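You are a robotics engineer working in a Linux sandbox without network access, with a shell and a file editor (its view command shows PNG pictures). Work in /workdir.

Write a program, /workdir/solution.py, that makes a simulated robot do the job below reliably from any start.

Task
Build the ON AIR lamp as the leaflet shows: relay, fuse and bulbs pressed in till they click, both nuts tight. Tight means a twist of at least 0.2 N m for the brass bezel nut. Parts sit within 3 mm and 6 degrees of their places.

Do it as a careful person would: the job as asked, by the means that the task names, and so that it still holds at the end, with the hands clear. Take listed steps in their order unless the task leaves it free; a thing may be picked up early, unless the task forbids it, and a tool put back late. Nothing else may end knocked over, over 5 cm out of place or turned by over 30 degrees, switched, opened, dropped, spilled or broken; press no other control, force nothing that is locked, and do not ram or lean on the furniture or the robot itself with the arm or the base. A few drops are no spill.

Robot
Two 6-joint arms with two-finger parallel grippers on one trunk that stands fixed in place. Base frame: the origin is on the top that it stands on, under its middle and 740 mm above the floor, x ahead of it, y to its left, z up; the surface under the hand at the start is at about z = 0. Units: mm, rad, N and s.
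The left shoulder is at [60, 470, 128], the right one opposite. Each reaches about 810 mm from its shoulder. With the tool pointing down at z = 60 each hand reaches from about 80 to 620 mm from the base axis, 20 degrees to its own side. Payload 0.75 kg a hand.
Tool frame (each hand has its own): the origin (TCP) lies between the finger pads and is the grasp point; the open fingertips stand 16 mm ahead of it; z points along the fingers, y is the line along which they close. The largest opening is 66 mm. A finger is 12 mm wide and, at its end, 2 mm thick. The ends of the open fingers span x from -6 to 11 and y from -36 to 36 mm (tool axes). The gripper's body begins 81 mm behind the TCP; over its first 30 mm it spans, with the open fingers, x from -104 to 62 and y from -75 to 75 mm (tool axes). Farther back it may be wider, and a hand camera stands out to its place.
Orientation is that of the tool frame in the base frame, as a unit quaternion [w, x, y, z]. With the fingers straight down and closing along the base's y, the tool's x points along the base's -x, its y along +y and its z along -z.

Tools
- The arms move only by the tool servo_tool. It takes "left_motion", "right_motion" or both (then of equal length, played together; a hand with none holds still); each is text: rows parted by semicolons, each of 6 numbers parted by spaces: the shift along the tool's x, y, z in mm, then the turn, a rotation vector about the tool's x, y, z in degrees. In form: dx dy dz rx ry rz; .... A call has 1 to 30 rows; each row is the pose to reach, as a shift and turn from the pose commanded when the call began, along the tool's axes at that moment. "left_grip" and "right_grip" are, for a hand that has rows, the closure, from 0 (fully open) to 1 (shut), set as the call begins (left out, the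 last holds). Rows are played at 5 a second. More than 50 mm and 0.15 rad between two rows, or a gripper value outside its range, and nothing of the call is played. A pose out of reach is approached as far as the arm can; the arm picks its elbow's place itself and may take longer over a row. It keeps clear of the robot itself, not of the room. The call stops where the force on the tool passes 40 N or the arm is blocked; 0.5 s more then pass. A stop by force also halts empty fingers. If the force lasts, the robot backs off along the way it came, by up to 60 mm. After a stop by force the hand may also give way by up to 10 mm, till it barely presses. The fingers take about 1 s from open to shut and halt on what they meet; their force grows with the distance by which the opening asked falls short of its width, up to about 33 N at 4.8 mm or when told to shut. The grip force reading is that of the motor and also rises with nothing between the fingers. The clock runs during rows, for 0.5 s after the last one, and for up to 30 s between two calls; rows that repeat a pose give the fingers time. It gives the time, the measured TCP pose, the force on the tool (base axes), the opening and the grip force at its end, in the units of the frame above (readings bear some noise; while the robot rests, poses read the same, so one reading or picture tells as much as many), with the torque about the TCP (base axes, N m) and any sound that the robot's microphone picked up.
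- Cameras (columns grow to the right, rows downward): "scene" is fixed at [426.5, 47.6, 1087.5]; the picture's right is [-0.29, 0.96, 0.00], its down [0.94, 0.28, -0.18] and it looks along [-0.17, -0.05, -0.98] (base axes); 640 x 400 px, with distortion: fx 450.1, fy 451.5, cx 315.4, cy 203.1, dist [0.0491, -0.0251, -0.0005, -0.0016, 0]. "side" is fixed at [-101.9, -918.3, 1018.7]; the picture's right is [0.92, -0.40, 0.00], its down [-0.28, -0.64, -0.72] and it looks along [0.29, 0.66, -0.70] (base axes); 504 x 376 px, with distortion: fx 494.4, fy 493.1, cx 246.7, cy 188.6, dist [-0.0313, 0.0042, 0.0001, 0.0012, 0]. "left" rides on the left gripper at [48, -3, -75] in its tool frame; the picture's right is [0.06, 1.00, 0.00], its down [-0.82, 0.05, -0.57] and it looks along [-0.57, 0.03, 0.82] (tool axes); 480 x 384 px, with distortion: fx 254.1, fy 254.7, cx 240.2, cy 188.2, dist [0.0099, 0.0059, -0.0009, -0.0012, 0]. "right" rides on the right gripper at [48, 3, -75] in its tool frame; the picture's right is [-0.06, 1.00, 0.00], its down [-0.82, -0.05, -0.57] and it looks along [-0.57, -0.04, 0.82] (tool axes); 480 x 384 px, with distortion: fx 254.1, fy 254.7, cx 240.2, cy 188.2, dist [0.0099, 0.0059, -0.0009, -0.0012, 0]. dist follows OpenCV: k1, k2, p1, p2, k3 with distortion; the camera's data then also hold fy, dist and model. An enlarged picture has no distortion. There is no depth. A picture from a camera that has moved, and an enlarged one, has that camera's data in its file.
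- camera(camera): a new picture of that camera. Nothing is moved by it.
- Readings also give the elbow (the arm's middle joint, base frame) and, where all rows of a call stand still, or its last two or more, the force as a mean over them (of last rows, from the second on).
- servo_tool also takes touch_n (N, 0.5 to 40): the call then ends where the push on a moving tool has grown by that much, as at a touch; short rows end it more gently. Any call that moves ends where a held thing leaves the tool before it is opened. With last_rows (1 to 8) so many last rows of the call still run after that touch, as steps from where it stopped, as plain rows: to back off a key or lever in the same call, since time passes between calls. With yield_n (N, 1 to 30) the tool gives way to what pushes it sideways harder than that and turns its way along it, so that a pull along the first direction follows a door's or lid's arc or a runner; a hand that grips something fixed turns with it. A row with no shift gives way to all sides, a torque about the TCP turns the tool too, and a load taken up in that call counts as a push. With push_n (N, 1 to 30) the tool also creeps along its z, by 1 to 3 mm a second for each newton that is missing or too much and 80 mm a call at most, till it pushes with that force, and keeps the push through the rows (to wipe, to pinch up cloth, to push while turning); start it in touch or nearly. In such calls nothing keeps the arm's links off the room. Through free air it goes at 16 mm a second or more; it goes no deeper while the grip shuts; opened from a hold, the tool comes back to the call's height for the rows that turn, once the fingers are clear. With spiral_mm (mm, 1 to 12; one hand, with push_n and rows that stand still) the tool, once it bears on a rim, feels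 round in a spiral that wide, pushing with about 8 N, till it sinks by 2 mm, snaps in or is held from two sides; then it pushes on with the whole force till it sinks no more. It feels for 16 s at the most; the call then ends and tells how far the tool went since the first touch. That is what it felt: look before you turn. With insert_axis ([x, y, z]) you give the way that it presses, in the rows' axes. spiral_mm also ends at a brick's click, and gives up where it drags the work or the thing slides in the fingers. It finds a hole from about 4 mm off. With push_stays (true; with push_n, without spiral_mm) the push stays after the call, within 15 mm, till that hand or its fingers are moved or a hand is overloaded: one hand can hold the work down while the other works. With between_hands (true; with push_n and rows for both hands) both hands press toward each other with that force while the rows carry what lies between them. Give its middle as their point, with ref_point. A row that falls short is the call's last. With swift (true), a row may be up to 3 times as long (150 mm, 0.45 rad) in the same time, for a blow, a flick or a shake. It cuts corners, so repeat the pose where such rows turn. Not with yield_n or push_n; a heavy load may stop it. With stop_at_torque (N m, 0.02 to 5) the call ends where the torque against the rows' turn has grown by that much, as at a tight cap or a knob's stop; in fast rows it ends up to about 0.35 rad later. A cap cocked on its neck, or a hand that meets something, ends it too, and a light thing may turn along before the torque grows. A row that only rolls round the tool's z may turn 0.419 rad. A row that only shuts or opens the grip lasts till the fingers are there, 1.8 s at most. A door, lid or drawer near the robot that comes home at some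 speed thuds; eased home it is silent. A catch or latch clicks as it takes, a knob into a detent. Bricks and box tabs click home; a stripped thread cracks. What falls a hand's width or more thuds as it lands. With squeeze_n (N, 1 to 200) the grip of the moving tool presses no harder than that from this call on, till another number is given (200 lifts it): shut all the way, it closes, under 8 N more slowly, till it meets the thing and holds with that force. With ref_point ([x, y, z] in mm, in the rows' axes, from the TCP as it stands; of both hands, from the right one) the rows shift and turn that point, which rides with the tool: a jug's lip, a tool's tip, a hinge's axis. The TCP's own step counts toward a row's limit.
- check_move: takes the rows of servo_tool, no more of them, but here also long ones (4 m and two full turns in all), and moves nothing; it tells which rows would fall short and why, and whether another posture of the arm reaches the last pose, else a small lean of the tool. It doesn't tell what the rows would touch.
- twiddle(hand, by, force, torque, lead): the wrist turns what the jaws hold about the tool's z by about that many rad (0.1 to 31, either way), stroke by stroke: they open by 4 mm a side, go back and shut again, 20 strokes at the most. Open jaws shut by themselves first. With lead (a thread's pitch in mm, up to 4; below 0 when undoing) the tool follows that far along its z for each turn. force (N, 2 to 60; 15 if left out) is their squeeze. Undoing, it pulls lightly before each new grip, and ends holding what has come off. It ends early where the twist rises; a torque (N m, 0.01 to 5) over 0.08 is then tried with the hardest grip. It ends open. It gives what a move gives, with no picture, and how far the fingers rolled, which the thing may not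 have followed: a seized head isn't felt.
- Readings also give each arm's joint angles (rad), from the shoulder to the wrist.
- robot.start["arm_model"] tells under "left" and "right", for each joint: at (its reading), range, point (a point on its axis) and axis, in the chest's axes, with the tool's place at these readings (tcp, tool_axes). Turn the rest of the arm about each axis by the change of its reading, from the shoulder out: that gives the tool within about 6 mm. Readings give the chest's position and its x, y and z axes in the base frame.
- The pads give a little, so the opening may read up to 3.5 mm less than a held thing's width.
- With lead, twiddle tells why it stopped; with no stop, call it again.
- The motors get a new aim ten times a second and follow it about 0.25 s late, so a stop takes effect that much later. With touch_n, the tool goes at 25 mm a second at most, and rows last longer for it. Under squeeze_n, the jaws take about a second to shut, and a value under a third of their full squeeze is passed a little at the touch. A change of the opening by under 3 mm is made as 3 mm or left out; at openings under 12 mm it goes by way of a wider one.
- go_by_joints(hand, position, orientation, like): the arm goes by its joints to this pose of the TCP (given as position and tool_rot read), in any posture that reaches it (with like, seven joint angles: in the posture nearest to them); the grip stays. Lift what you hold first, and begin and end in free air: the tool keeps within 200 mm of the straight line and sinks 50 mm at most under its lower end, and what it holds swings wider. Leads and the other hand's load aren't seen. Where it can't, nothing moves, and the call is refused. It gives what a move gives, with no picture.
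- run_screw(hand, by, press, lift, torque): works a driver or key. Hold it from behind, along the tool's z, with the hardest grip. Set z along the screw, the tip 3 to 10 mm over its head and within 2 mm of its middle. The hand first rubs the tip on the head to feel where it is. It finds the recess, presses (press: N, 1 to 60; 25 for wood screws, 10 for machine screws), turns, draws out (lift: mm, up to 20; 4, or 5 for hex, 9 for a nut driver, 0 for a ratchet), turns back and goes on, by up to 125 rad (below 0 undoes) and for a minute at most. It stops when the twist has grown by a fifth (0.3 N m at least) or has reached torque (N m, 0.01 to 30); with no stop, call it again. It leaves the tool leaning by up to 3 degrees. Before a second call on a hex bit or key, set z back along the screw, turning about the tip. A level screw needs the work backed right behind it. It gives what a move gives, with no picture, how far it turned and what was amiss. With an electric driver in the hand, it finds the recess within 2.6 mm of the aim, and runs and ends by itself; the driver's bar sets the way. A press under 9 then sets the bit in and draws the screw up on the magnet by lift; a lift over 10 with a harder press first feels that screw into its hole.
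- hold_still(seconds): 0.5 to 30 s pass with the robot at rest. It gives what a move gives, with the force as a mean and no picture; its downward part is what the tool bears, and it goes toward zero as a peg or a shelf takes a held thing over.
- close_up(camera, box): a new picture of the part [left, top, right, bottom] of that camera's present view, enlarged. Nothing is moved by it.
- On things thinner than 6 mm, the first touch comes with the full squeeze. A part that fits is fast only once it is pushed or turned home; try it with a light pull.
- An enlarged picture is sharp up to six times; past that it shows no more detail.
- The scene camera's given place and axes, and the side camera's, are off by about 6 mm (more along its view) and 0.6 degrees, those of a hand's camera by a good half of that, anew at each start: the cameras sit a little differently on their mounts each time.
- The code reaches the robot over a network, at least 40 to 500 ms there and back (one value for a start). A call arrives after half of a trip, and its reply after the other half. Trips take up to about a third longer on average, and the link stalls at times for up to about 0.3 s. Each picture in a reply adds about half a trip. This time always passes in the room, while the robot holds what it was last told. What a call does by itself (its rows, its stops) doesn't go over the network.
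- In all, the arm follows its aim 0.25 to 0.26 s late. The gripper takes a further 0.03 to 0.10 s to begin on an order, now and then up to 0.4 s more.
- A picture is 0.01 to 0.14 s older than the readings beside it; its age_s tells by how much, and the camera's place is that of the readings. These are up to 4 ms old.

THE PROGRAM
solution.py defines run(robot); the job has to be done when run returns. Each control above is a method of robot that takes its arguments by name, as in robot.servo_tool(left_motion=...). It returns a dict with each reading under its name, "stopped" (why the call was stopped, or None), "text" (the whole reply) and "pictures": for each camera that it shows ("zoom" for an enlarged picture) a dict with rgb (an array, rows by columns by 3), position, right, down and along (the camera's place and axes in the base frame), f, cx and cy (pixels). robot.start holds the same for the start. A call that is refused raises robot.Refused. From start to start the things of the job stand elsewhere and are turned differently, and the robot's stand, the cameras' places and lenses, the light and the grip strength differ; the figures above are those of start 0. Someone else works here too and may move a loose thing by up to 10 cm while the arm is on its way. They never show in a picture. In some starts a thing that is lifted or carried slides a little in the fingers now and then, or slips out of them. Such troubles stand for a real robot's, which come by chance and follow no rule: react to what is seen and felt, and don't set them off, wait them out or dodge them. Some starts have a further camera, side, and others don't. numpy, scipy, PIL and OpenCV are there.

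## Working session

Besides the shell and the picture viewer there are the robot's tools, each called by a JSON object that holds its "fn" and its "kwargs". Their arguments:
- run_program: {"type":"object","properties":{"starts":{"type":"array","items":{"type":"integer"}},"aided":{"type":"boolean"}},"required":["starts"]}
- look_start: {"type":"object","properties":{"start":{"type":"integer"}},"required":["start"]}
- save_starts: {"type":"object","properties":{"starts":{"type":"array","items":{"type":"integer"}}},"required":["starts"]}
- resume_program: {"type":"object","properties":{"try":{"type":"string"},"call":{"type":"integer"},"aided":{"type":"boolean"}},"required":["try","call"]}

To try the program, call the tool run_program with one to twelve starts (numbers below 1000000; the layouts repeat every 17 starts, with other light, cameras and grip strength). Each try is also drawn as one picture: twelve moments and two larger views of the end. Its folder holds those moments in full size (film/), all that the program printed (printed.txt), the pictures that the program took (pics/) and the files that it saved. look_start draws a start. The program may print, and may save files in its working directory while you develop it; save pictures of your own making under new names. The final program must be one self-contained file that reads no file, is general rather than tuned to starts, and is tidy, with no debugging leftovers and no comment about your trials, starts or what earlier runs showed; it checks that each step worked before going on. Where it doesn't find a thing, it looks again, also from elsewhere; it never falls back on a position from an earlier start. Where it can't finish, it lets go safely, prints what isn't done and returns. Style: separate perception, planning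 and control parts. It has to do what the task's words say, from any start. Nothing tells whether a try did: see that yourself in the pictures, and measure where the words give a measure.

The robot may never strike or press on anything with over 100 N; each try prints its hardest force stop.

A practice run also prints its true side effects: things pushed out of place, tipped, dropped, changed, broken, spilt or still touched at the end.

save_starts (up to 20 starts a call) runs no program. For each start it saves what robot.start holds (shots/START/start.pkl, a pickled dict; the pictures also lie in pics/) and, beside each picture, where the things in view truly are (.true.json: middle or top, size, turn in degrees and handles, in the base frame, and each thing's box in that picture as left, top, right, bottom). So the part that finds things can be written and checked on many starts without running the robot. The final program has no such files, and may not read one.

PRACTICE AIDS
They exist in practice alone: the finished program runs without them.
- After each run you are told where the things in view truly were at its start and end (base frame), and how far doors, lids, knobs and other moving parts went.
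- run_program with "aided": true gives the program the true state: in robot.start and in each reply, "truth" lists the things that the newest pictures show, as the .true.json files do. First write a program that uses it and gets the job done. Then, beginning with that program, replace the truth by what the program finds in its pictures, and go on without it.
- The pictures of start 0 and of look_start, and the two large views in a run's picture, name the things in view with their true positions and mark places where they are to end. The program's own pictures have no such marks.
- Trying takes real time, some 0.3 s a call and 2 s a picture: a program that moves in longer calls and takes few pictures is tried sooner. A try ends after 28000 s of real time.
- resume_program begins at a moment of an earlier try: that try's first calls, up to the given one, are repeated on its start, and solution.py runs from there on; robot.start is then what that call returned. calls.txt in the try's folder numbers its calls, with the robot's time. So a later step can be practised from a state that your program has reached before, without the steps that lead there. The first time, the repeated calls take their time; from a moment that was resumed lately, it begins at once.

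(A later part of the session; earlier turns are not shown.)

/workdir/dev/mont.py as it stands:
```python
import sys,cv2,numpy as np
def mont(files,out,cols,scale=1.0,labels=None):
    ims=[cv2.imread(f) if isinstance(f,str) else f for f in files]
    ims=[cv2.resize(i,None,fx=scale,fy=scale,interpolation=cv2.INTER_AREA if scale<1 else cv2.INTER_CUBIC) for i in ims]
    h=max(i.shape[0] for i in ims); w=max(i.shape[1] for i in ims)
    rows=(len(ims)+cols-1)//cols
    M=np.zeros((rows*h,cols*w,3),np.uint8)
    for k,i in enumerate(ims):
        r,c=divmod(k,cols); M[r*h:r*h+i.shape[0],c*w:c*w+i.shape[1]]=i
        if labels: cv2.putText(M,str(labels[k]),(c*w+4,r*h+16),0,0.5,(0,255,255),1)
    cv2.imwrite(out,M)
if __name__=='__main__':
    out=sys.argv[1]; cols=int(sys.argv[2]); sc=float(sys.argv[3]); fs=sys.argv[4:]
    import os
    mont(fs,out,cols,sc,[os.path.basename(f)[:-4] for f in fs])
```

```bash
cd /workdir; cat src/c_kit.py src/d_find.py
```

```text
# ======================================================================================
# The kit. The world frame lies on the table under the middle of the lamp's base: x points
# away from the reader of the letters, y along the lamp toward the O, z up.
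# ======================================================================================

MAT_TOP, BASE_TOP, STUD_TOP, HOLDER_TOP = 10.0, 26.0, 92.0, 24.0
MAT_CENTRE, MAT_HALF, MAT_COLOUR = (85.0, 0.0), (160.0, 400.0), (0.8, 1.0, 0.85)
STUDS = (158.0, -158.0)
CELLS = (120.0, 72.0, 24.0, -24.0, -72.0, -120.0)
LETTER_CELLS = {"O": 120.0, "N": 72.0, "A": -24.0, "I": -72.0, "R": -120.0}
RELAY_SOCKET, FUSE_SOCKET = (12.0, 24.0), (-14.0, 24.0)
HOLDERS = [(185.0, side * y) for side in (1, -1) for y in (260.0, 310.0, 360.0)]
RELAY_HOLDER = (120.0, 235.0)
RAILS = ((203.0, 96.0), (203.0, -96.0))
FLOOR = Shape().block((-400, 500), (-900, 900), (-50, 0)).block(
    *[(c - h, c + h) for c, h in zip(MAT_CENTRE, MAT_HALF)], (-10, MAT_TOP))


def make_board():
    """The mat with its holders and rails."""
    board = Shape().mark(rectangle(*MAT_HALF, MAT_TOP, MAT_CENTRE))
    for centre in HOLDERS:
        board.box(17, 17, MAT_TOP, HOLDER_TOP, centre).mark(ring(5.6, HOLDER_TOP, centre))
    board.box(17, 17, MAT_TOP, HOLDER_TOP, RELAY_HOLDER)
    for centre in RAILS:
        board.solid(np.vstack([rectangle(35, 4, z, centre) for z in (MAT_TOP, MAT_TOP + 8)]))
    return board


def make_base():
    base = Shape().box(40, 175, MAT_TOP, BASE_TOP)
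    for y in LETTER_CELLS.values():
        base.mark(ring(8.1, BASE_TOP + 0.1, (0, y))).mark(ring(4.95, BASE_TOP + 0.1, (0, y)))
    base.mark(ring(4.5, BASE_TOP, FUSE_SOCKET)).mark(rectangle(5.2, 7.2, BASE_TOP, RELAY_SOCKET))
    for y in STUDS:
        base.lathe([(2.8, BASE_TOP), (2.9, STUD_TOP - 1), (2.0, STUD_TOP)], (0, y), sides=12)
    return base


def make_grid():
    grid = Shape().box(29, 146, 0, 40)
    for y in CELLS:
        grid.mark(rectangle(25, 22, 40, (0, y)))
    for y in STUDS:
        grid.box(14, 12, 0, 43, (0, y)).mark(ring(3.65, 43, (0, y)))
    return grid


def make_bezel():
    bezel = Shape().box(29, 172, 0, 8)
    for y in LETTER_CELLS.values():
        bezel.mark(rectangle(22.4, 20.4, 8, (0, y)))
    for y in STUDS:
        bezel.mark(ring(3.7, 8, (0, y)))
    return bezel


# The letters as strokes through (up, right) points on the lens's face.
STROKES = {
    "O": [[(13, -3.9), (13, 3.9), (7.8, 9.1), (-7.8, 9.1), (-13, 3.9), (-13, -3.9), (-7.8, -9.1), (7.8, -9.1),
           (13, -3.9)]],
    "N": [[(-13, -9.1), (13, -9.1), (-13, 9.1), (13, 9.1)]],
    "A": [[(-12.6, -10.2), (13, 0), (-12.6, 10.2)], [(-4.7, -6), (-4.7, 6)]],
    "I": [[(13, 0), (-13, 0)]],
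    "R": [[(-13, -7.7), (13, -7.7), (13, 3.9), (9.1, 8.6), (3.4, 8.6), (-0.4, 3.9), (-0.4, -7.7)],
          [(-0.4, 1.5), (-13, 9.1)]]}
FACE_SCALE, FACE_HALF = 10, 17
FLANGE_BOTTOM, FLANGE_TOP, LENS_TOP, LETTER_TOP = 6.5, 9.4, 20.5, 22.0


def letter_mask(letter):
    """The letter as a picture; rows run along the lens's x, columns along its y."""
    mask = np.zeros((2 * FACE_HALF * FACE_SCALE + 1,) * 2, np.uint8)
    for stroke in STROKES[letter]:
        points = np.array(stroke, float) * (1, -1)
            along = unit(b - a)
            across = 2.35 * along[::-1] * (1, -1)
            a, b = a - 2.1 * along, b + 2.1 * along
            corners = (np.array([a + across, b + across, b - across, a - across]) + FACE_HALF) * FACE_SCALE
            cv2.fillConvexPoly(mask, np.round(corners[:, ::-1]).astype(np.int32), 1)
    return mask


def make_lens(letter=None):
    lens = Shape().box(24.3, 20.7, 0, FLANGE_BOTTOM).box(27.4, 23.4, FLANGE_BOTTOM, FLANGE_TOP)
    lens.box(20.8, 18.6, FLANGE_TOP, LENS_TOP)
    if letter:
        for contour in cv2.findContours(letter_mask(letter), cv2.RETR_LIST, cv2.CHAIN_APPROX_NONE)[0]:
            outline = cv2.approxPolyDP(contour, 5, True)[:, 0, ::-1] / FACE_SCALE - FACE_HALF
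            lens.mark(np.c_[outline, np.full(len(outline), LETTER_TOP)])
    return lens


def make_bulb():
    bulb = Shape().lathe([(4.6, 0), (4.6, 8)]).lathe([(7, 8), (7, 16)])
    return bulb.lathe([(7, 16), (9.05, 21.1), (9.05, 31), (7.3, 35.5), (3.6, 38.1), (0.5, 38.7)])


def make_fuse():
    return Shape().lathe([(3.5, 0), (4.25, 0.8), (4.25, 8.7)]).lathe([(7.05, 8.7), (7.05, 27.7), (6, 28.8)])


def make_relay():
    return Shape().rounded(4.7, 6.9, 0, 10, 0.8).rounded(8.5, 11, 9, 35, 1.2)


def make_nut():
    return Shape().lathe([(6.3, 0), (6.3, 4)]).lathe([(12.6, 4), (12.6, 13)]).mark(ring(3.25, 13))


class Kind:
    """A kind of part. Its frame lies at the end that goes in first, with z up when it is fitted."""

    def __init__(self, name, shape, count, middle, colours=(), rests=(), period=360.0):
        """middle is the height of its body's middle; rests are (turn, that middle's height, odds) as it may lie."""
        self.name, self.shape, self.count, self.middle = name, shape, count, middle
        self.colours, self.rests, self.period = colours, rests, period
        self.height = max(corners[:, 2].max() for corners in shape.corners)


BOARD = Kind("board", make_board(), 1, 20.0)
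BASE = Kind("base", make_base(), 1, 20.0, period=180.0)
GRID = Kind("grid", make_grid(), 1, 20.0, (), [(turn(), 20, 1)], 180.0)
BEZEL = Kind("bezel", make_bezel(), 1, 4.0, (), [(turn(), 4, 1)])
BULB = Kind("bulb", make_bulb(), 5, 26.5, ("white",), [(turn(y=90), 9, 1), (turn(), 28, 0.85)], 0.0)
FUSE = Kind("fuse", make_fuse(), 1, 19.0, ("orange",),
            [(turn(y=90), 7, 1), (turn(), 19, 0.85), (turn(y=180), 10, 0.85)], 0.0)
RELAY = Kind("relay", make_relay(), 1, 22.0, ("blue",),
             [(turn(y=90), 8.5, 1), (turn(x=90), 11, 1), (turn(), 22, 0.85), (turn(y=180), 13, 0.9)], 180.0)
NUT = Kind("nut", make_nut(), 2, 8.5, ("brass", "white"),
           [(turn(), 8.5, 1), (turn(y=180), 4.5, 0.95), (turn(y=90), 12.6, 0.9), (turn(y=40), 8, 0.85)], 0.0)
LENS = Kind("lens", make_lens(), 5, 15.0, ("red",), [(turn(), 15, 1)], 180.0)
LETTERED = {letter: make_lens(letter) for letter in STROKES}
LETTER_MASKS = {letter: letter_mask(letter) for letter in STROKES}
PINS, PARTS, FRAMES = (RELAY, FUSE, BULB), (LENS, RELAY, FUSE, NUT, BULB), (BASE, GRID, BEZEL)


class Seat:
    """Where a part belongs: a pose on the base or, for a lens, on the grid.

    The part begins to enter at the height entry over that pose, and it stays there by itself from the height safe.
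    """

    def __init__(self, kind, place, entry, safe, letter=None):
        self.kind, self.T, self.entry, self.safe, self.letter = kind, shift(*place), entry, safe, letter
        self.carrier = GRID if kind is LENS else BASE

    def __str__(self):
        return f"{self.kind.name} {self.letter}" if self.letter else self.kind.name


# The leaflet's steps. Within one the order is free; inner places come first, as they are harder to reach.
STEPS = [[Seat(RELAY, (*RELAY_SOCKET, BASE_TOP - 9), 9, 6), Seat(FUSE, (*FUSE_SOCKET, BASE_TOP - 8.7), 8.7, 5)],
         [Seat(BULB, (0, LETTER_CELLS[letter], BASE_TOP - 8), 8, 4.5) for letter in "ANIOR"],
         [Seat(GRID, (0, 0, BASE_TOP), STUD_TOP - BASE_TOP, 4)],
         [Seat(LENS, (0, LETTER_CELLS[letter], 40 - FLANGE_BOTTOM), FLANGE_BOTTOM, 4, letter) for letter in "ANIOR"],
         [Seat(BEZEL, (0, 0, BASE_TOP + 43), STUD_TOP - BASE_TOP - 43, 4)],
         [Seat(NUT, (0, y, BASE_TOP + 51), STUD_TOP - BASE_TOP - 51, 10) for y in STUDS]]
THREAD = 6.0  # A nut slides down its stud to this height over its seat.


def ground(point, things=()):
    """The height of the table, the mat or the highest of these frames under a point."""
    z = MAT_TOP if (np.abs(np.asarray(point[:2]) - MAT_CENTRE) < MAT_HALF).all() else 0.0
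    for thing in things:
        corner = thing.shape.corners[0].max(0)
        if thing.kind in FRAMES and (np.abs(apply(inverse(thing.T), point)[:2]) < corner[:2]).all():
            z = max(z, thing.T[2, 3] + corner[2])
    return z


# ======================================================================================
# Perception, part 2: finding the board and the parts.
# ======================================================================================

class Thing:
    """The board, the base or a part at a pose in the world; a part first gets a seat, then it is fitted there."""

    def __init__(self, kind, T, letter=None):
        self.kind, self.T, self.letter = kind, T, letter
        self.seat, self.fitted, self.failures, self.tried = None, kind is BASE, 0, []

    def __str__(self):
        return f"{self.kind.name} {self.letter}" if self.letter else self.kind.name

    @property
    def shape(self):
        return LETTERED[self.letter] if self.letter else self.kind.shape

    @property
    def middle(self):
        return self.T[:3, 3] + self.kind.middle * self.T[:3, 2]

    def at(self, T):
        return Thing(self.kind, T, self.letter)

    def displacement(self, motion):
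        """The farthest that a motion takes any corner."""
        corners = apply(self.T, self.shape.corners[0])
        return np.linalg.norm(apply(motion, corners) - corners, axis=1).max()


def entries(view, camera, things, screens=()):
    """The layout for fit_edges of some things in one view; they hide each other, and screens hide them."""
    to_camera = inverse(camera)
    placed = [(thing.shape, to_camera @ thing.T) for thing in list(things) + list(screens)]
    return [(view, shape, T, placed[:k] + placed[k + 1:]) for k, (shape, T) in enumerate(placed[:len(things)])]


def find_board(view, things):
    """The world's pose in the robot's base frame, roughly, from a whole picture of the fixed camera."""
    maps, best = view.edge_maps(1.0), (-1.0, None)
    middle = view.on_level([view.size / 2], MAT_TOP)[0]
    for yaw in range(-12, 13, 2):
        guess = shift(300, np.clip(middle[1], -80, 80)) @ turn(z=yaw) @ shift(-40, 0, 0)
        for reach in (80, 8):
            traces = [Trace(*entry, spacing=3) for entry in entries(view, inverse(guess) @ view.given, things)]
            slide, score = best_slide(traces, maps, reach, 2 if reach > 8 else 1)
            pixel = view.project(guess[:3, 3] + 20 * UP)
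            guess = shift(*(view.on_level(pixel + slide, 20) - view.on_level(pixel, 20))[0]) @ guess
        best = max(best, (score, guess), key=lambda pair: pair[0])
    return best[1]


def fit_camera(views, camera, things, screens, spread, reaches, pivot=None):
    """The camera's pose that lays these things on the pictures' edges, and the fit."""
    pivot = camera if pivot is None else shift(*pivot)

    def placed(x):
        return moved(pivot, x) @ inverse(pivot) @ camera
    fit = fit_edges(lambda x: [entry for view in views for entry in entries(view, placed(x), things, screens)],
                    spread, reaches, spacing=6)
    return placed(fit.x), fit


def locate_hand_camera(view, doubt, things, screens):
    """Fits the pose of a hand's camera, starting from view.T, which is that far off (mm, degrees)."""
    reach, spread = 3 * np.hypot(doubt[0] / 200, np.radians(doubt[1])) * view.focal[0], np.repeat(doubt, 3)

    def refined(start, reaches=(12, 9, 7, 5, 4, 3, 2, 2)):
        return fit_camera([view], start, things, screens(start), 2 * spread + np.repeat((1, 0.3), 3), reaches)

    def aimed(start):
        traces = [Trace(*entry, spacing=6) for entry in entries(view, start, things, screens(start))]
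        slide, score = best_slide(traces, view.edge_maps(2.0), min(reach, 70), 2)
        return score, start @ turn(*np.degrees([slide[1], -slide[0]] / view.focal), 0)
    if reach < 5:
        return refined(view.T, (5, 3, 2, 2))
    random, best = np.random.default_rng(0), refined(view.T)
    for count in (8, 30, 60):
        if best[1].support > 0.8 or best[1].count < 60:
            break
        offsets = random.normal(0, spread * (1, 1, 0.6, 0, 0, 0.8), (count, 6))
        starts = [aimed(view.T @ from_vector(offset)) for offset in offsets]
        starts = [start for _, start in sorted(starts, key=lambda pair: -pair[0])[:3]] + [best[0]]
        best = max([best] + [refined(start) for start in starts], key=lambda found: found[1].support)
    return best


def tile_boxes(view, points, zoom):
    """Boxes of the picture whose enlargements together show these points."""
    pixels, size = view.project(points), view.size / zoom
    pixels, boxes = pixels[view.contains(pixels, 2)], []
    while len(pixels):
        corner = pixels[pixels[:, 1].argmin()]
        options = [np.clip(corner - size * (share, 0.08), 0, view.size - size) for share in np.arange(0.08, 1, 0.12)]
        covers = [(np.abs(pixels - option - size / 2) < size * 0.44).all(1) | (pixels == corner).all(1)
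                  for option in options]
        best = int(np.argmax([cover.sum() for cover in covers]))
        boxes.append(np.r_[options[best], options[best] + size])
        pixels = pixels[~covers[best]]
    return boxes


class Plan:
    """The table seen from straight above, pieced together from views; one pixel is one millimetre."""

    def __init__(self, views, low, high, z=18.0):
        self.views, self.low, self.z = views, np.array(low, float), z
        grid = np.stack(np.meshgrid(np.arange(low[0], high[0]), np.arange(low[1], high[1]), [z], indexing="ij"), -1)
        points, shape = grid.reshape(-1, 3), grid.shape[:2]
        self.rgb, self.source = np.zeros(shape + (3,), np.uint8), np.full(shape, -1)
        inset = np.zeros(shape)
        for k, view in enumerate(views):
            pixels = view.project(points).reshape(shape + (2,))
            depth = np.minimum(pixels, view.size - 1 - pixels).min(-1)
            better = depth > inset
            self.rgb[better] = view.sample(pixels, view.rgb)[better]
            self.source[better], inset[better] = k, depth[better]
        self.level = float(np.median(self.rgb[self.source >= 0][:, 1])) if (self.source >= 0).any() else 1.0

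    def spots(self, kind):
        """Places that have a kind's colour, the likeliest first, each with the view that shows it."""
        found = []
        for colour in kind.colours:
            mask = cv2.morphologyEx(coloured(self.rgb, colour, self.level).astype(np.uint8), cv2.MORPH_CLOSE,
                                    np.ones((1, 1) if colour == "white" else (4, 4), np.uint8))
            if kind in (NUT, LENS):
                mask = without_holes(mask, 900 if kind is LENS else 90)
            depth = cv2.GaussianBlur(cv2.distanceTransform(mask, cv2.DIST_L2, 5), (0, 0), 1.5)
            least, most = {LENS: (10, 60), NUT: (2.2 if colour == "brass" else 9, 14)}.get(kind, (3.5, 1e4))
            merit = depth if colour != "white" else depth / 20
            if kind is BULB:
                bright = np.sqrt(self.rgb.min(2).astype(np.float32))
                merit = cv2.GaussianBlur(bright, (0, 0), 4) - 0.5 * cv2.GaussianBlur(bright, (0, 0), 12)
            peaks = (merit >= cv2.dilate(merit, np.ones((15, 15)))) & (depth > least) & (depth < most)
< truncated lines 310-322 >
... = np.moveaxis(rgb.astype(np.float32) + 3, -1, 0)
    return {"red": lambda: (r > 2.1 * g) & (r > 2.0 * b) & (g < 1.45 * b),
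            "orange": lambda: ((r > 1.22 * g) | (r > 250)) & (g > 1.3 * b) & (g < 2.7 * b) & (r > 1.7 * b),
            "brass": lambda: (r > 0.9 * g) & (r < 1.65 * g) & (g > 1.4 * b),
            "teal": lambda: (g > 1.4 * r) & (b > 1.55 * r) & (b < 1.4 * g),
            "blue": lambda: (b > 1.6 * r) & (b > 1.3 * g),
            "white": lambda: np.minimum(np.minimum(r, g), 1.1 * b) > min(1.5 * level, 215)}[colour]()


def find_heaps(view):
    """The cloth that lies about on the table, as convex heaps."""
    mask = cv2.morphologyEx(coloured(view.rgb, "teal", view.level).astype(np.uint8), cv2.MORPH_OPEN, np.ones((3, 3)))
    mask, heaps = cv2.morphologyEx(mask, cv2.MORPH_CLOSE, np.ones((7, 7))), []
    for contour in cv2.findContours(mask, cv2.RETR_EXTERNAL, cv2.CHAIN_APPROX_SIMPLE)[0]:
        if cv2.contourArea(contour) > 300:
            low, high = (view.on_level(cv2.convexHull(contour)[:, 0], z) for z in (0.0, 55.0))
            middle = (high.min(0) + high.max(0)) / 2
            if not ground(middle) and (np.abs(middle[:2]) < (350, 750)).all():
                heaps.append(Shape().solid(np.vstack([low, high, middle + 0.65 * (high - middle) + 35 * UP])))
    return heaps


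def colour_share(thing, view, screens=()):
    """How much of a part's body shows its colour in this view."""
    corners = thing.shape.corners[-1]
    middle = corners.mean(0)
    inside = np.vstack([middle + share * (corners - middle) for share in (0.5, 0.65, 0.8)])
    points = apply(thing.T, inside)
    pixels = view.project(points)
    keep = view.contains(pixels)
    for screen in screens:
        to_screen = inverse(screen.T)
        keep &= ~screen.shape.hides(apply(to_screen, view.T[:3, 3]), apply(to_screen, points))
    if keep.sum() < 4:
        return 0.0
    rgb = view.sample(pixels[keep][None], view.rgb)[0]
    return float(np.any([coloured(rgb, colour, view.level) for colour in thing.kind.colours], 0).mean())


def near(things, point, distance=70.0):
    """The things that may reach to within about this distance of a point."""
    return [thing for thing in things
            if thing.shape.clearance(apply(inverse(thing.T), [point]))[0] < distance]


def fit_thing(thing, views, screens, doubt, slide=False, axes=np.eye(3)):
    """The part as the views show it. doubt is how far off it may be: mm, mm in height and degrees,
    or six such figures along and about the given axes."""
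    doubt = np.array(doubt if len(doubt) == 6 else [doubt[0], *doubt, doubt[2], doubt[2]], float)
    pivot = thing.T @ shift(z=thing.kind.middle)
    distance = np.linalg.norm(pivot[:3, 3] - views[0].T[:3, 3])
    scale = views[0].focal[0] / distance

    def placed(x):
        return thing.at(moved(pivot, np.r_[axes @ x[:3], axes @ x[3:]]) @ shift(z=-thing.kind.middle))

    def layout(x):
        return [entries(view, view.T, [placed(x)], view.screens + screens)[0] for view in views]
    start = np.zeros(6)
    if slide:
        view = views[0]
        offset, _ = best_slide([Trace(*layout(start)[0])], view.edge_maps(min(0.7 * scale, 2.5)),
                               2 * doubt[0] * scale, 1 + (scale > 2))
        start[:3] = (view.T[:3, 3] + distance * view.rays(view.project(pivot[:3, 3]) + offset)[0] - pivot[:3, 3]) @ axes
    last = max(2.0, 0.7 * scale)
    reaches = np.geomspace(max(min(doubt[0] + 0.12 * doubt[4], 4.0) * scale, 1.5 * last), last, 6)
    fit = fit_edges(layout, doubt, reaches, start, max(2.5, scale))
    return placed(fit.x), fit


def read_letter(lens, view):
    """The lens with its letter, turned so that the letter's top points along its x; and how well that matches."""
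    steps = np.arange(-FACE_HALF, FACE_HALF + 0.1, 1.0)
    face = np.stack(np.meshgrid(steps, steps, [LETTER_TOP], indexing="ij"), -1).reshape(-1, 3)
    options = []
    for quarter in range(4):
        T = lens.T @ turn(z=90 * quarter)
        white = view.sample(view.project(apply(T, face))[None], view.rgb)[0][:, 1].astype(float)
        for letter, mask in LETTER_MASKS.items():
            print_ = cv2.blur(mask.astype(np.float32), (25, 25))[::FACE_SCALE, ::FACE_SCALE].ravel()
            options.append((float(np.corrcoef(white + 1e-6 * print_, print_)[0, 1]), Thing(LENS, T, letter)))
    match, lens = max(options, key=lambda option: option[0])
    return lens, match


def rest_poses(kind, point, others):
    """How a part may lie near a point: (turns, height of its middle, how likely)."""
    outward = np.asarray(point[:2]) - MAT_CENTRE
    rim = np.abs(np.abs(outward) - MAT_HALF)
    levels = {ground(point), ground(point, others), *((0.0, MAT_TOP) if rim.min() < 10 else ())}
    grounds = [(np.eye(4), level) for level in levels]
    for k in np.flatnonzero(rim < 25):
        slope = np.cross(UP, np.eye(3)[k]) * np.sign(outward[k]) * (14 if kind is LENS else 25)
        grounds.append((turn(*slope), MAT_TOP / 2))
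    for (slope, level), (rest, height, odds) in itertools.product(grounds, kind.rests):
        yaws = np.arange(0, max(kind.period, 1) if abs(rest[2, 2]) > 0.99 else 360, 12.0)
        yield [slope @ turn(z=yaw) @ rest for yaw in yaws], level + height, odds


def sunk(thing):
    """How deep a thing reaches into the table or the mat."""
    return max(-FLOOR.clearance(apply(thing.T, thing.shape.cloud)).min(), 0.0)


def judge(thing, fit, view, screens):
    """How well a fitted part agrees with a view, from 0 to 1."""
    if any(other.shape.clearance(apply(inverse(other.T), [thing.middle]))[0] < 2 for other in screens):
        return 0.0
    share = colour_share(thing, view, view.screens + screens) if thing.kind.colours else 1.0
    return fit.support * min(share / (0.35 if thing.kind is LENS else 0.75), 1) * fit.count / (fit.count + 8)


def recognise(kind, point, view, others):
    """The part of this kind that best explains a coloured spot, and a score from 0 to 1."""
    screens, ray = near(others, point), view.project(point)
    scale = view.focal[0] / np.linalg.norm(point - view.T[:3, 3])
    maps, best = view.edge_maps(min(0.9 * scale, 2.5)), (None, 0.0)
    for turns, height, odds in rest_poses(kind, point, screens):
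        middle, options = view.on_level(ray, height)[0], []
        for T in turns:
            thing = Thing(kind, shift(*middle) @ T @ shift(z=-kind.middle))
            trace = Trace(*entries(view, view.T, [thing], view.screens)[0], spacing=max(2.5, scale))
            if len(trace) > 10:
                slide, score = best_slide([trace], maps, (9 if kind is LENS else 6) * scale, 1 + (scale > 2))
                options.append((score, thing.at(shift(*(view.on_level(ray + slide, height)[0] - middle)) @ thing.T)))
        peaks = [option for k, option in enumerate(options)
                 if option[0] >= max(options[k - 1][0], options[(k + 1) % len(options)][0])]
        for _, start in sorted(peaks, key=lambda option: -option[0])[:4]:
            thing, fit = fit_thing(start, [view], screens, (2.0, 2.5, 12.0))
            match = 1.0
            if kind is LENS:
                thing, match = read_letter(thing, view)
                thing, fit = fit_thing(thing, [view], screens, (1.5, 2.5, 8.0))
                thing, match = read_letter(thing, view)
            score = judge(thing, fit, view, screens) * min(match / 0.8, 1) * odds - 0.015 * sunk(thing)
            if score > best[1]:
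                best = (thing, score)
    return best


def find_parts(plan, known, unlikely, least=0.5):
    """The parts in a plan that are missing among the known things; unlikely tells which places to pass over."""
    found, wanted = [], {kind: kind.count - sum(thing.kind is kind for thing in known) for kind in PARTS}
    for kind in PARTS:
        options, tried = [], []
        for point, view in plan.spots(kind):
            if sum(score > least + 0.12 for _, score in options) >= wanted[kind] or len(tried) > 24:
                break
            taken = [thing for thing in known + found + [thing for thing, score in options if score > least]
                     if thing.kind in PARTS or thing.kind is GRID and not thing.fitted and kind.colours[-1] == "white"]
            if any(np.linalg.norm(point - other) < 6 for other in tried) or any(
                    thing.shape.hides(apply(inverse(thing.T), view.T[:3, 3]),
                                      apply(inverse(thing.T), view.on_level(view.project(point), -5)))[0]
                    for thing in taken):
                continue
            tried.append(point)
            thing, score = recognise(kind, point, view, known + found)
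            if thing and not unlikely(thing.middle):
                options.append((thing, score))
            if DEBUG: print("   spot", kind.name, point.round(), round(score, 2))  # DEV
        chosen = []
        for thing, score in sorted(options, key=lambda option: -option[1]):
            if score > least and len(chosen) < wanted[kind] and not any(
                    np.linalg.norm(thing.middle - other.middle) < 12 or thing.letter and thing.letter == other.letter
                    for other in chosen + found + [other for other in known if other.kind.colours]):
                thing.score = score  # DEV
                chosen.append(thing)
        found += chosen
    return found


def still_there(part, tiles, screens):
    """Whether the fixed camera's pictures show a loose part where it was."""
    view = min(tiles, key=lambda tile: np.abs(tile.project(part.middle)[0] / tile.size - 0.5).max())
    found, fit = fit_thing(part, [view], screens, (1.0, 1.0, 4.0))
    return judge(found, fit, view, screens) > 0.6


def has_left(thing, view, screens):
    """Whether a close view shows clearly that a loose thing is no longer where it was."""
    def layout(x):
        return entries(view, view.T, [thing.at(shift(*x) @ thing.T)], screens)
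    points = Trace(*layout(np.zeros(3))[0]).points
    if len(points) < (25 if thing.kind in PARTS else 60):
        return False
    scale = view.focal[0] / np.median(np.linalg.norm(apply(thing.T, points) - view.T[:3, 3], axis=1))
    fit = fit_edges(layout, (3.0, 3.0, 3.0), np.maximum(scale * np.array([5, 4, 3, 2.5]), 3))
    return fit.support < (0.62 if thing.kind is GRID else 0.34) and not (
        thing.kind.colours and colour_share(thing, view, screens) > 0.15)


def measure_loose(part, views, screens):
    """A loose part as close views show it, and a score from 0 to 1."""
    spread = 10.0 if part.kind in PARTS else 2.0
    starts = [fit_thing(part, [view], screens, (4.0, 4.0, 0.7 * spread), slide=True)[0] for view in views]
    if part.kind in PARTS:
        starts += [recognise(part.kind, part.middle, view, screens)[0] for view in views]
    options = []
    for start in [part] + [start for start in starts if start and start.letter == part.letter]:
        for doubt in ((3.0, 3.0, spread), (1.5, 1.5, 0.6 * spread)):
            start, fit = fit_thing(start, views, screens, doubt)
        options.append((start, np.mean([judge(start, fit, view, screens) for view in views])))
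    return max(options, key=lambda option: option[1])


def measure_held(part, tool, view):
    """A held part as the hand's camera shows it, and a score. It may have slid or swung between the pads."""
    found, fit = fit_thing(part, [view], [], (0.6, 0.6, 0.6, 0.7, 1.5, 0.7), axes=tool[:3, :3])
    best, pads = (found, fit.support), tool @ shift(PAD_MIDDLE, 0, 10)
    for swing, back in ((0, 0), (0, 7), (20, 0), (-20, 0), (40, 0), (-40, 0)) if fit.support < 0.72 else ():
        start = part.at(pads @ turn(y=swing) @ inverse(pads) @ part.T @ shift(z=back))
        start = fit_thing(start, [view], [], (4.0, 1.0, 4.0, 1.5, 12.0, 1.5), True, tool[:3, :3])[0]
        found, fit = fit_thing(start, [view], [], (1.0, 0.6, 1.0, 1.0, 3.0, 1.0), axes=tool[:3, :3])
        gripped = part.shape.clearance(apply(inverse(found.T) @ tool, [(PAD_MIDDLE, 0, z) for z in (0, 8, 15)])).min()
        score = fit.support * fit.count / (fit.count + 4) - 0.2 - 0.002 * abs(swing) - 0.005 * back
        if score > best[1] and gripped < 3:
            best = (found, score)
    return best


def measure_seated(part, views, screens, entry):
    """A part that stands in its seat, fully home or higher, as views show it; and a score from 0 to 1."""
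    play, tilt = (0.4, 2.0) if part.kind in PINS + (NUT,) else (0.8, 3.0 if part.kind is LENS else 0.7)
    options = []
    for height in np.arange(0, min(entry, 14), 2.5):
        start = part.at(shift(z=height) @ part.T)
        found, fit = fit_thing(start, views, screens, (play, play, 1.5, tilt, tilt, tilt))
        if np.linalg.norm((found.T - part.T)[:2, 3]) < 2.5:
            options.append((found, fit.support * fit.count / (fit.count + 4)))
    return max(options, key=lambda option: option[1] - 0.01 * (option[0].T - part.T)[2, 3], default=(part, 0.0))


def measure_frame(thing, view, screens, wide):
    """The base or the fitted grid as one close view shows it, and the fit; it may have slid on its level."""
    options = [fit_thing(thing, [view], screens, (0.6, 0.6, 0.05, 0.02, 0.02, 0.2))]
    for yaw in (0, 2.5, -2.5) if wide else ():
        start, _ = fit_thing(thing.at(thing.T @ turn(z=yaw)), [view], screens, (7.0, 7.0, 0.05, 0.02, 0.02, 1.5), True)
        start = thing.at(level(start.T @ inverse(thing.T)) @ thing.T)
        options.append(fit_thing(start, [view], screens, (1.5, 1.5, 0.05, 0.02, 0.02, 0.6)))
    return max(options, key=lambda option: option[1].support + 0.06 * (option is options[0]))


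def find_frame(thing, whole, tiles, screens):
    """The base, the grid or the bezel, looked for where it was and then all around; and the fit's support."""
    def refined(start):
        shown = [view for view in tiles if view.contains(view.project(apply(start.T, start.shape.corners[0]))).any()]
        return fit_thing(start, shown or [whole], screens, (4.0, 4.0, 2.0))
    found, fit = refined(thing)
    if fit.support < 0.8:
        maps, starts = whole.edge_maps(1.0), []
        scale = whole.focal[0] / np.linalg.norm(thing.middle - whole.T[:3, 3])
        for yaw in np.arange(-45, 46, 1.5):
            start = thing.at(shift(*thing.T[:3, 3]) @ turn(z=heading(thing.T[:3, 0]) + yaw))
            slide, score = best_slide([Trace(*entries(whole, whole.T, [start])[0], spacing=3)], maps, 130 * scale, 1)
            pixel, z = whole.project(start.middle), start.middle[2]
            starts.append((score, start.at(shift(*(whole.on_level(pixel + slide, z)[0] - start.middle)) @ start.T)))
        starts = [start for _, start in sorted(starts, key=lambda pair: -pair[0])[:3]]
        starts += [start.at(start.T @ turn(z=180)) for start in starts if start.kind.period > 180]
        found, fit = max([(found, fit)] + [refined(start) for start in starts], key=lambda pair: pair[1].support)
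    return found, fit.support
DEBUG = False  # DEV
```

```bash
cd /workdir; python dev/mont.py /tmp/m.png 3 1 runs/034_start65/fit037a.jpg runs/034_start65/fit039a.jpg runs/034_start65/fit040a.jpg runs/034_start65/fit041a.jpg runs/034_start65/fit043a.jpg runs/034_start65/fit044a.jpg
```

```text
(no output)
```

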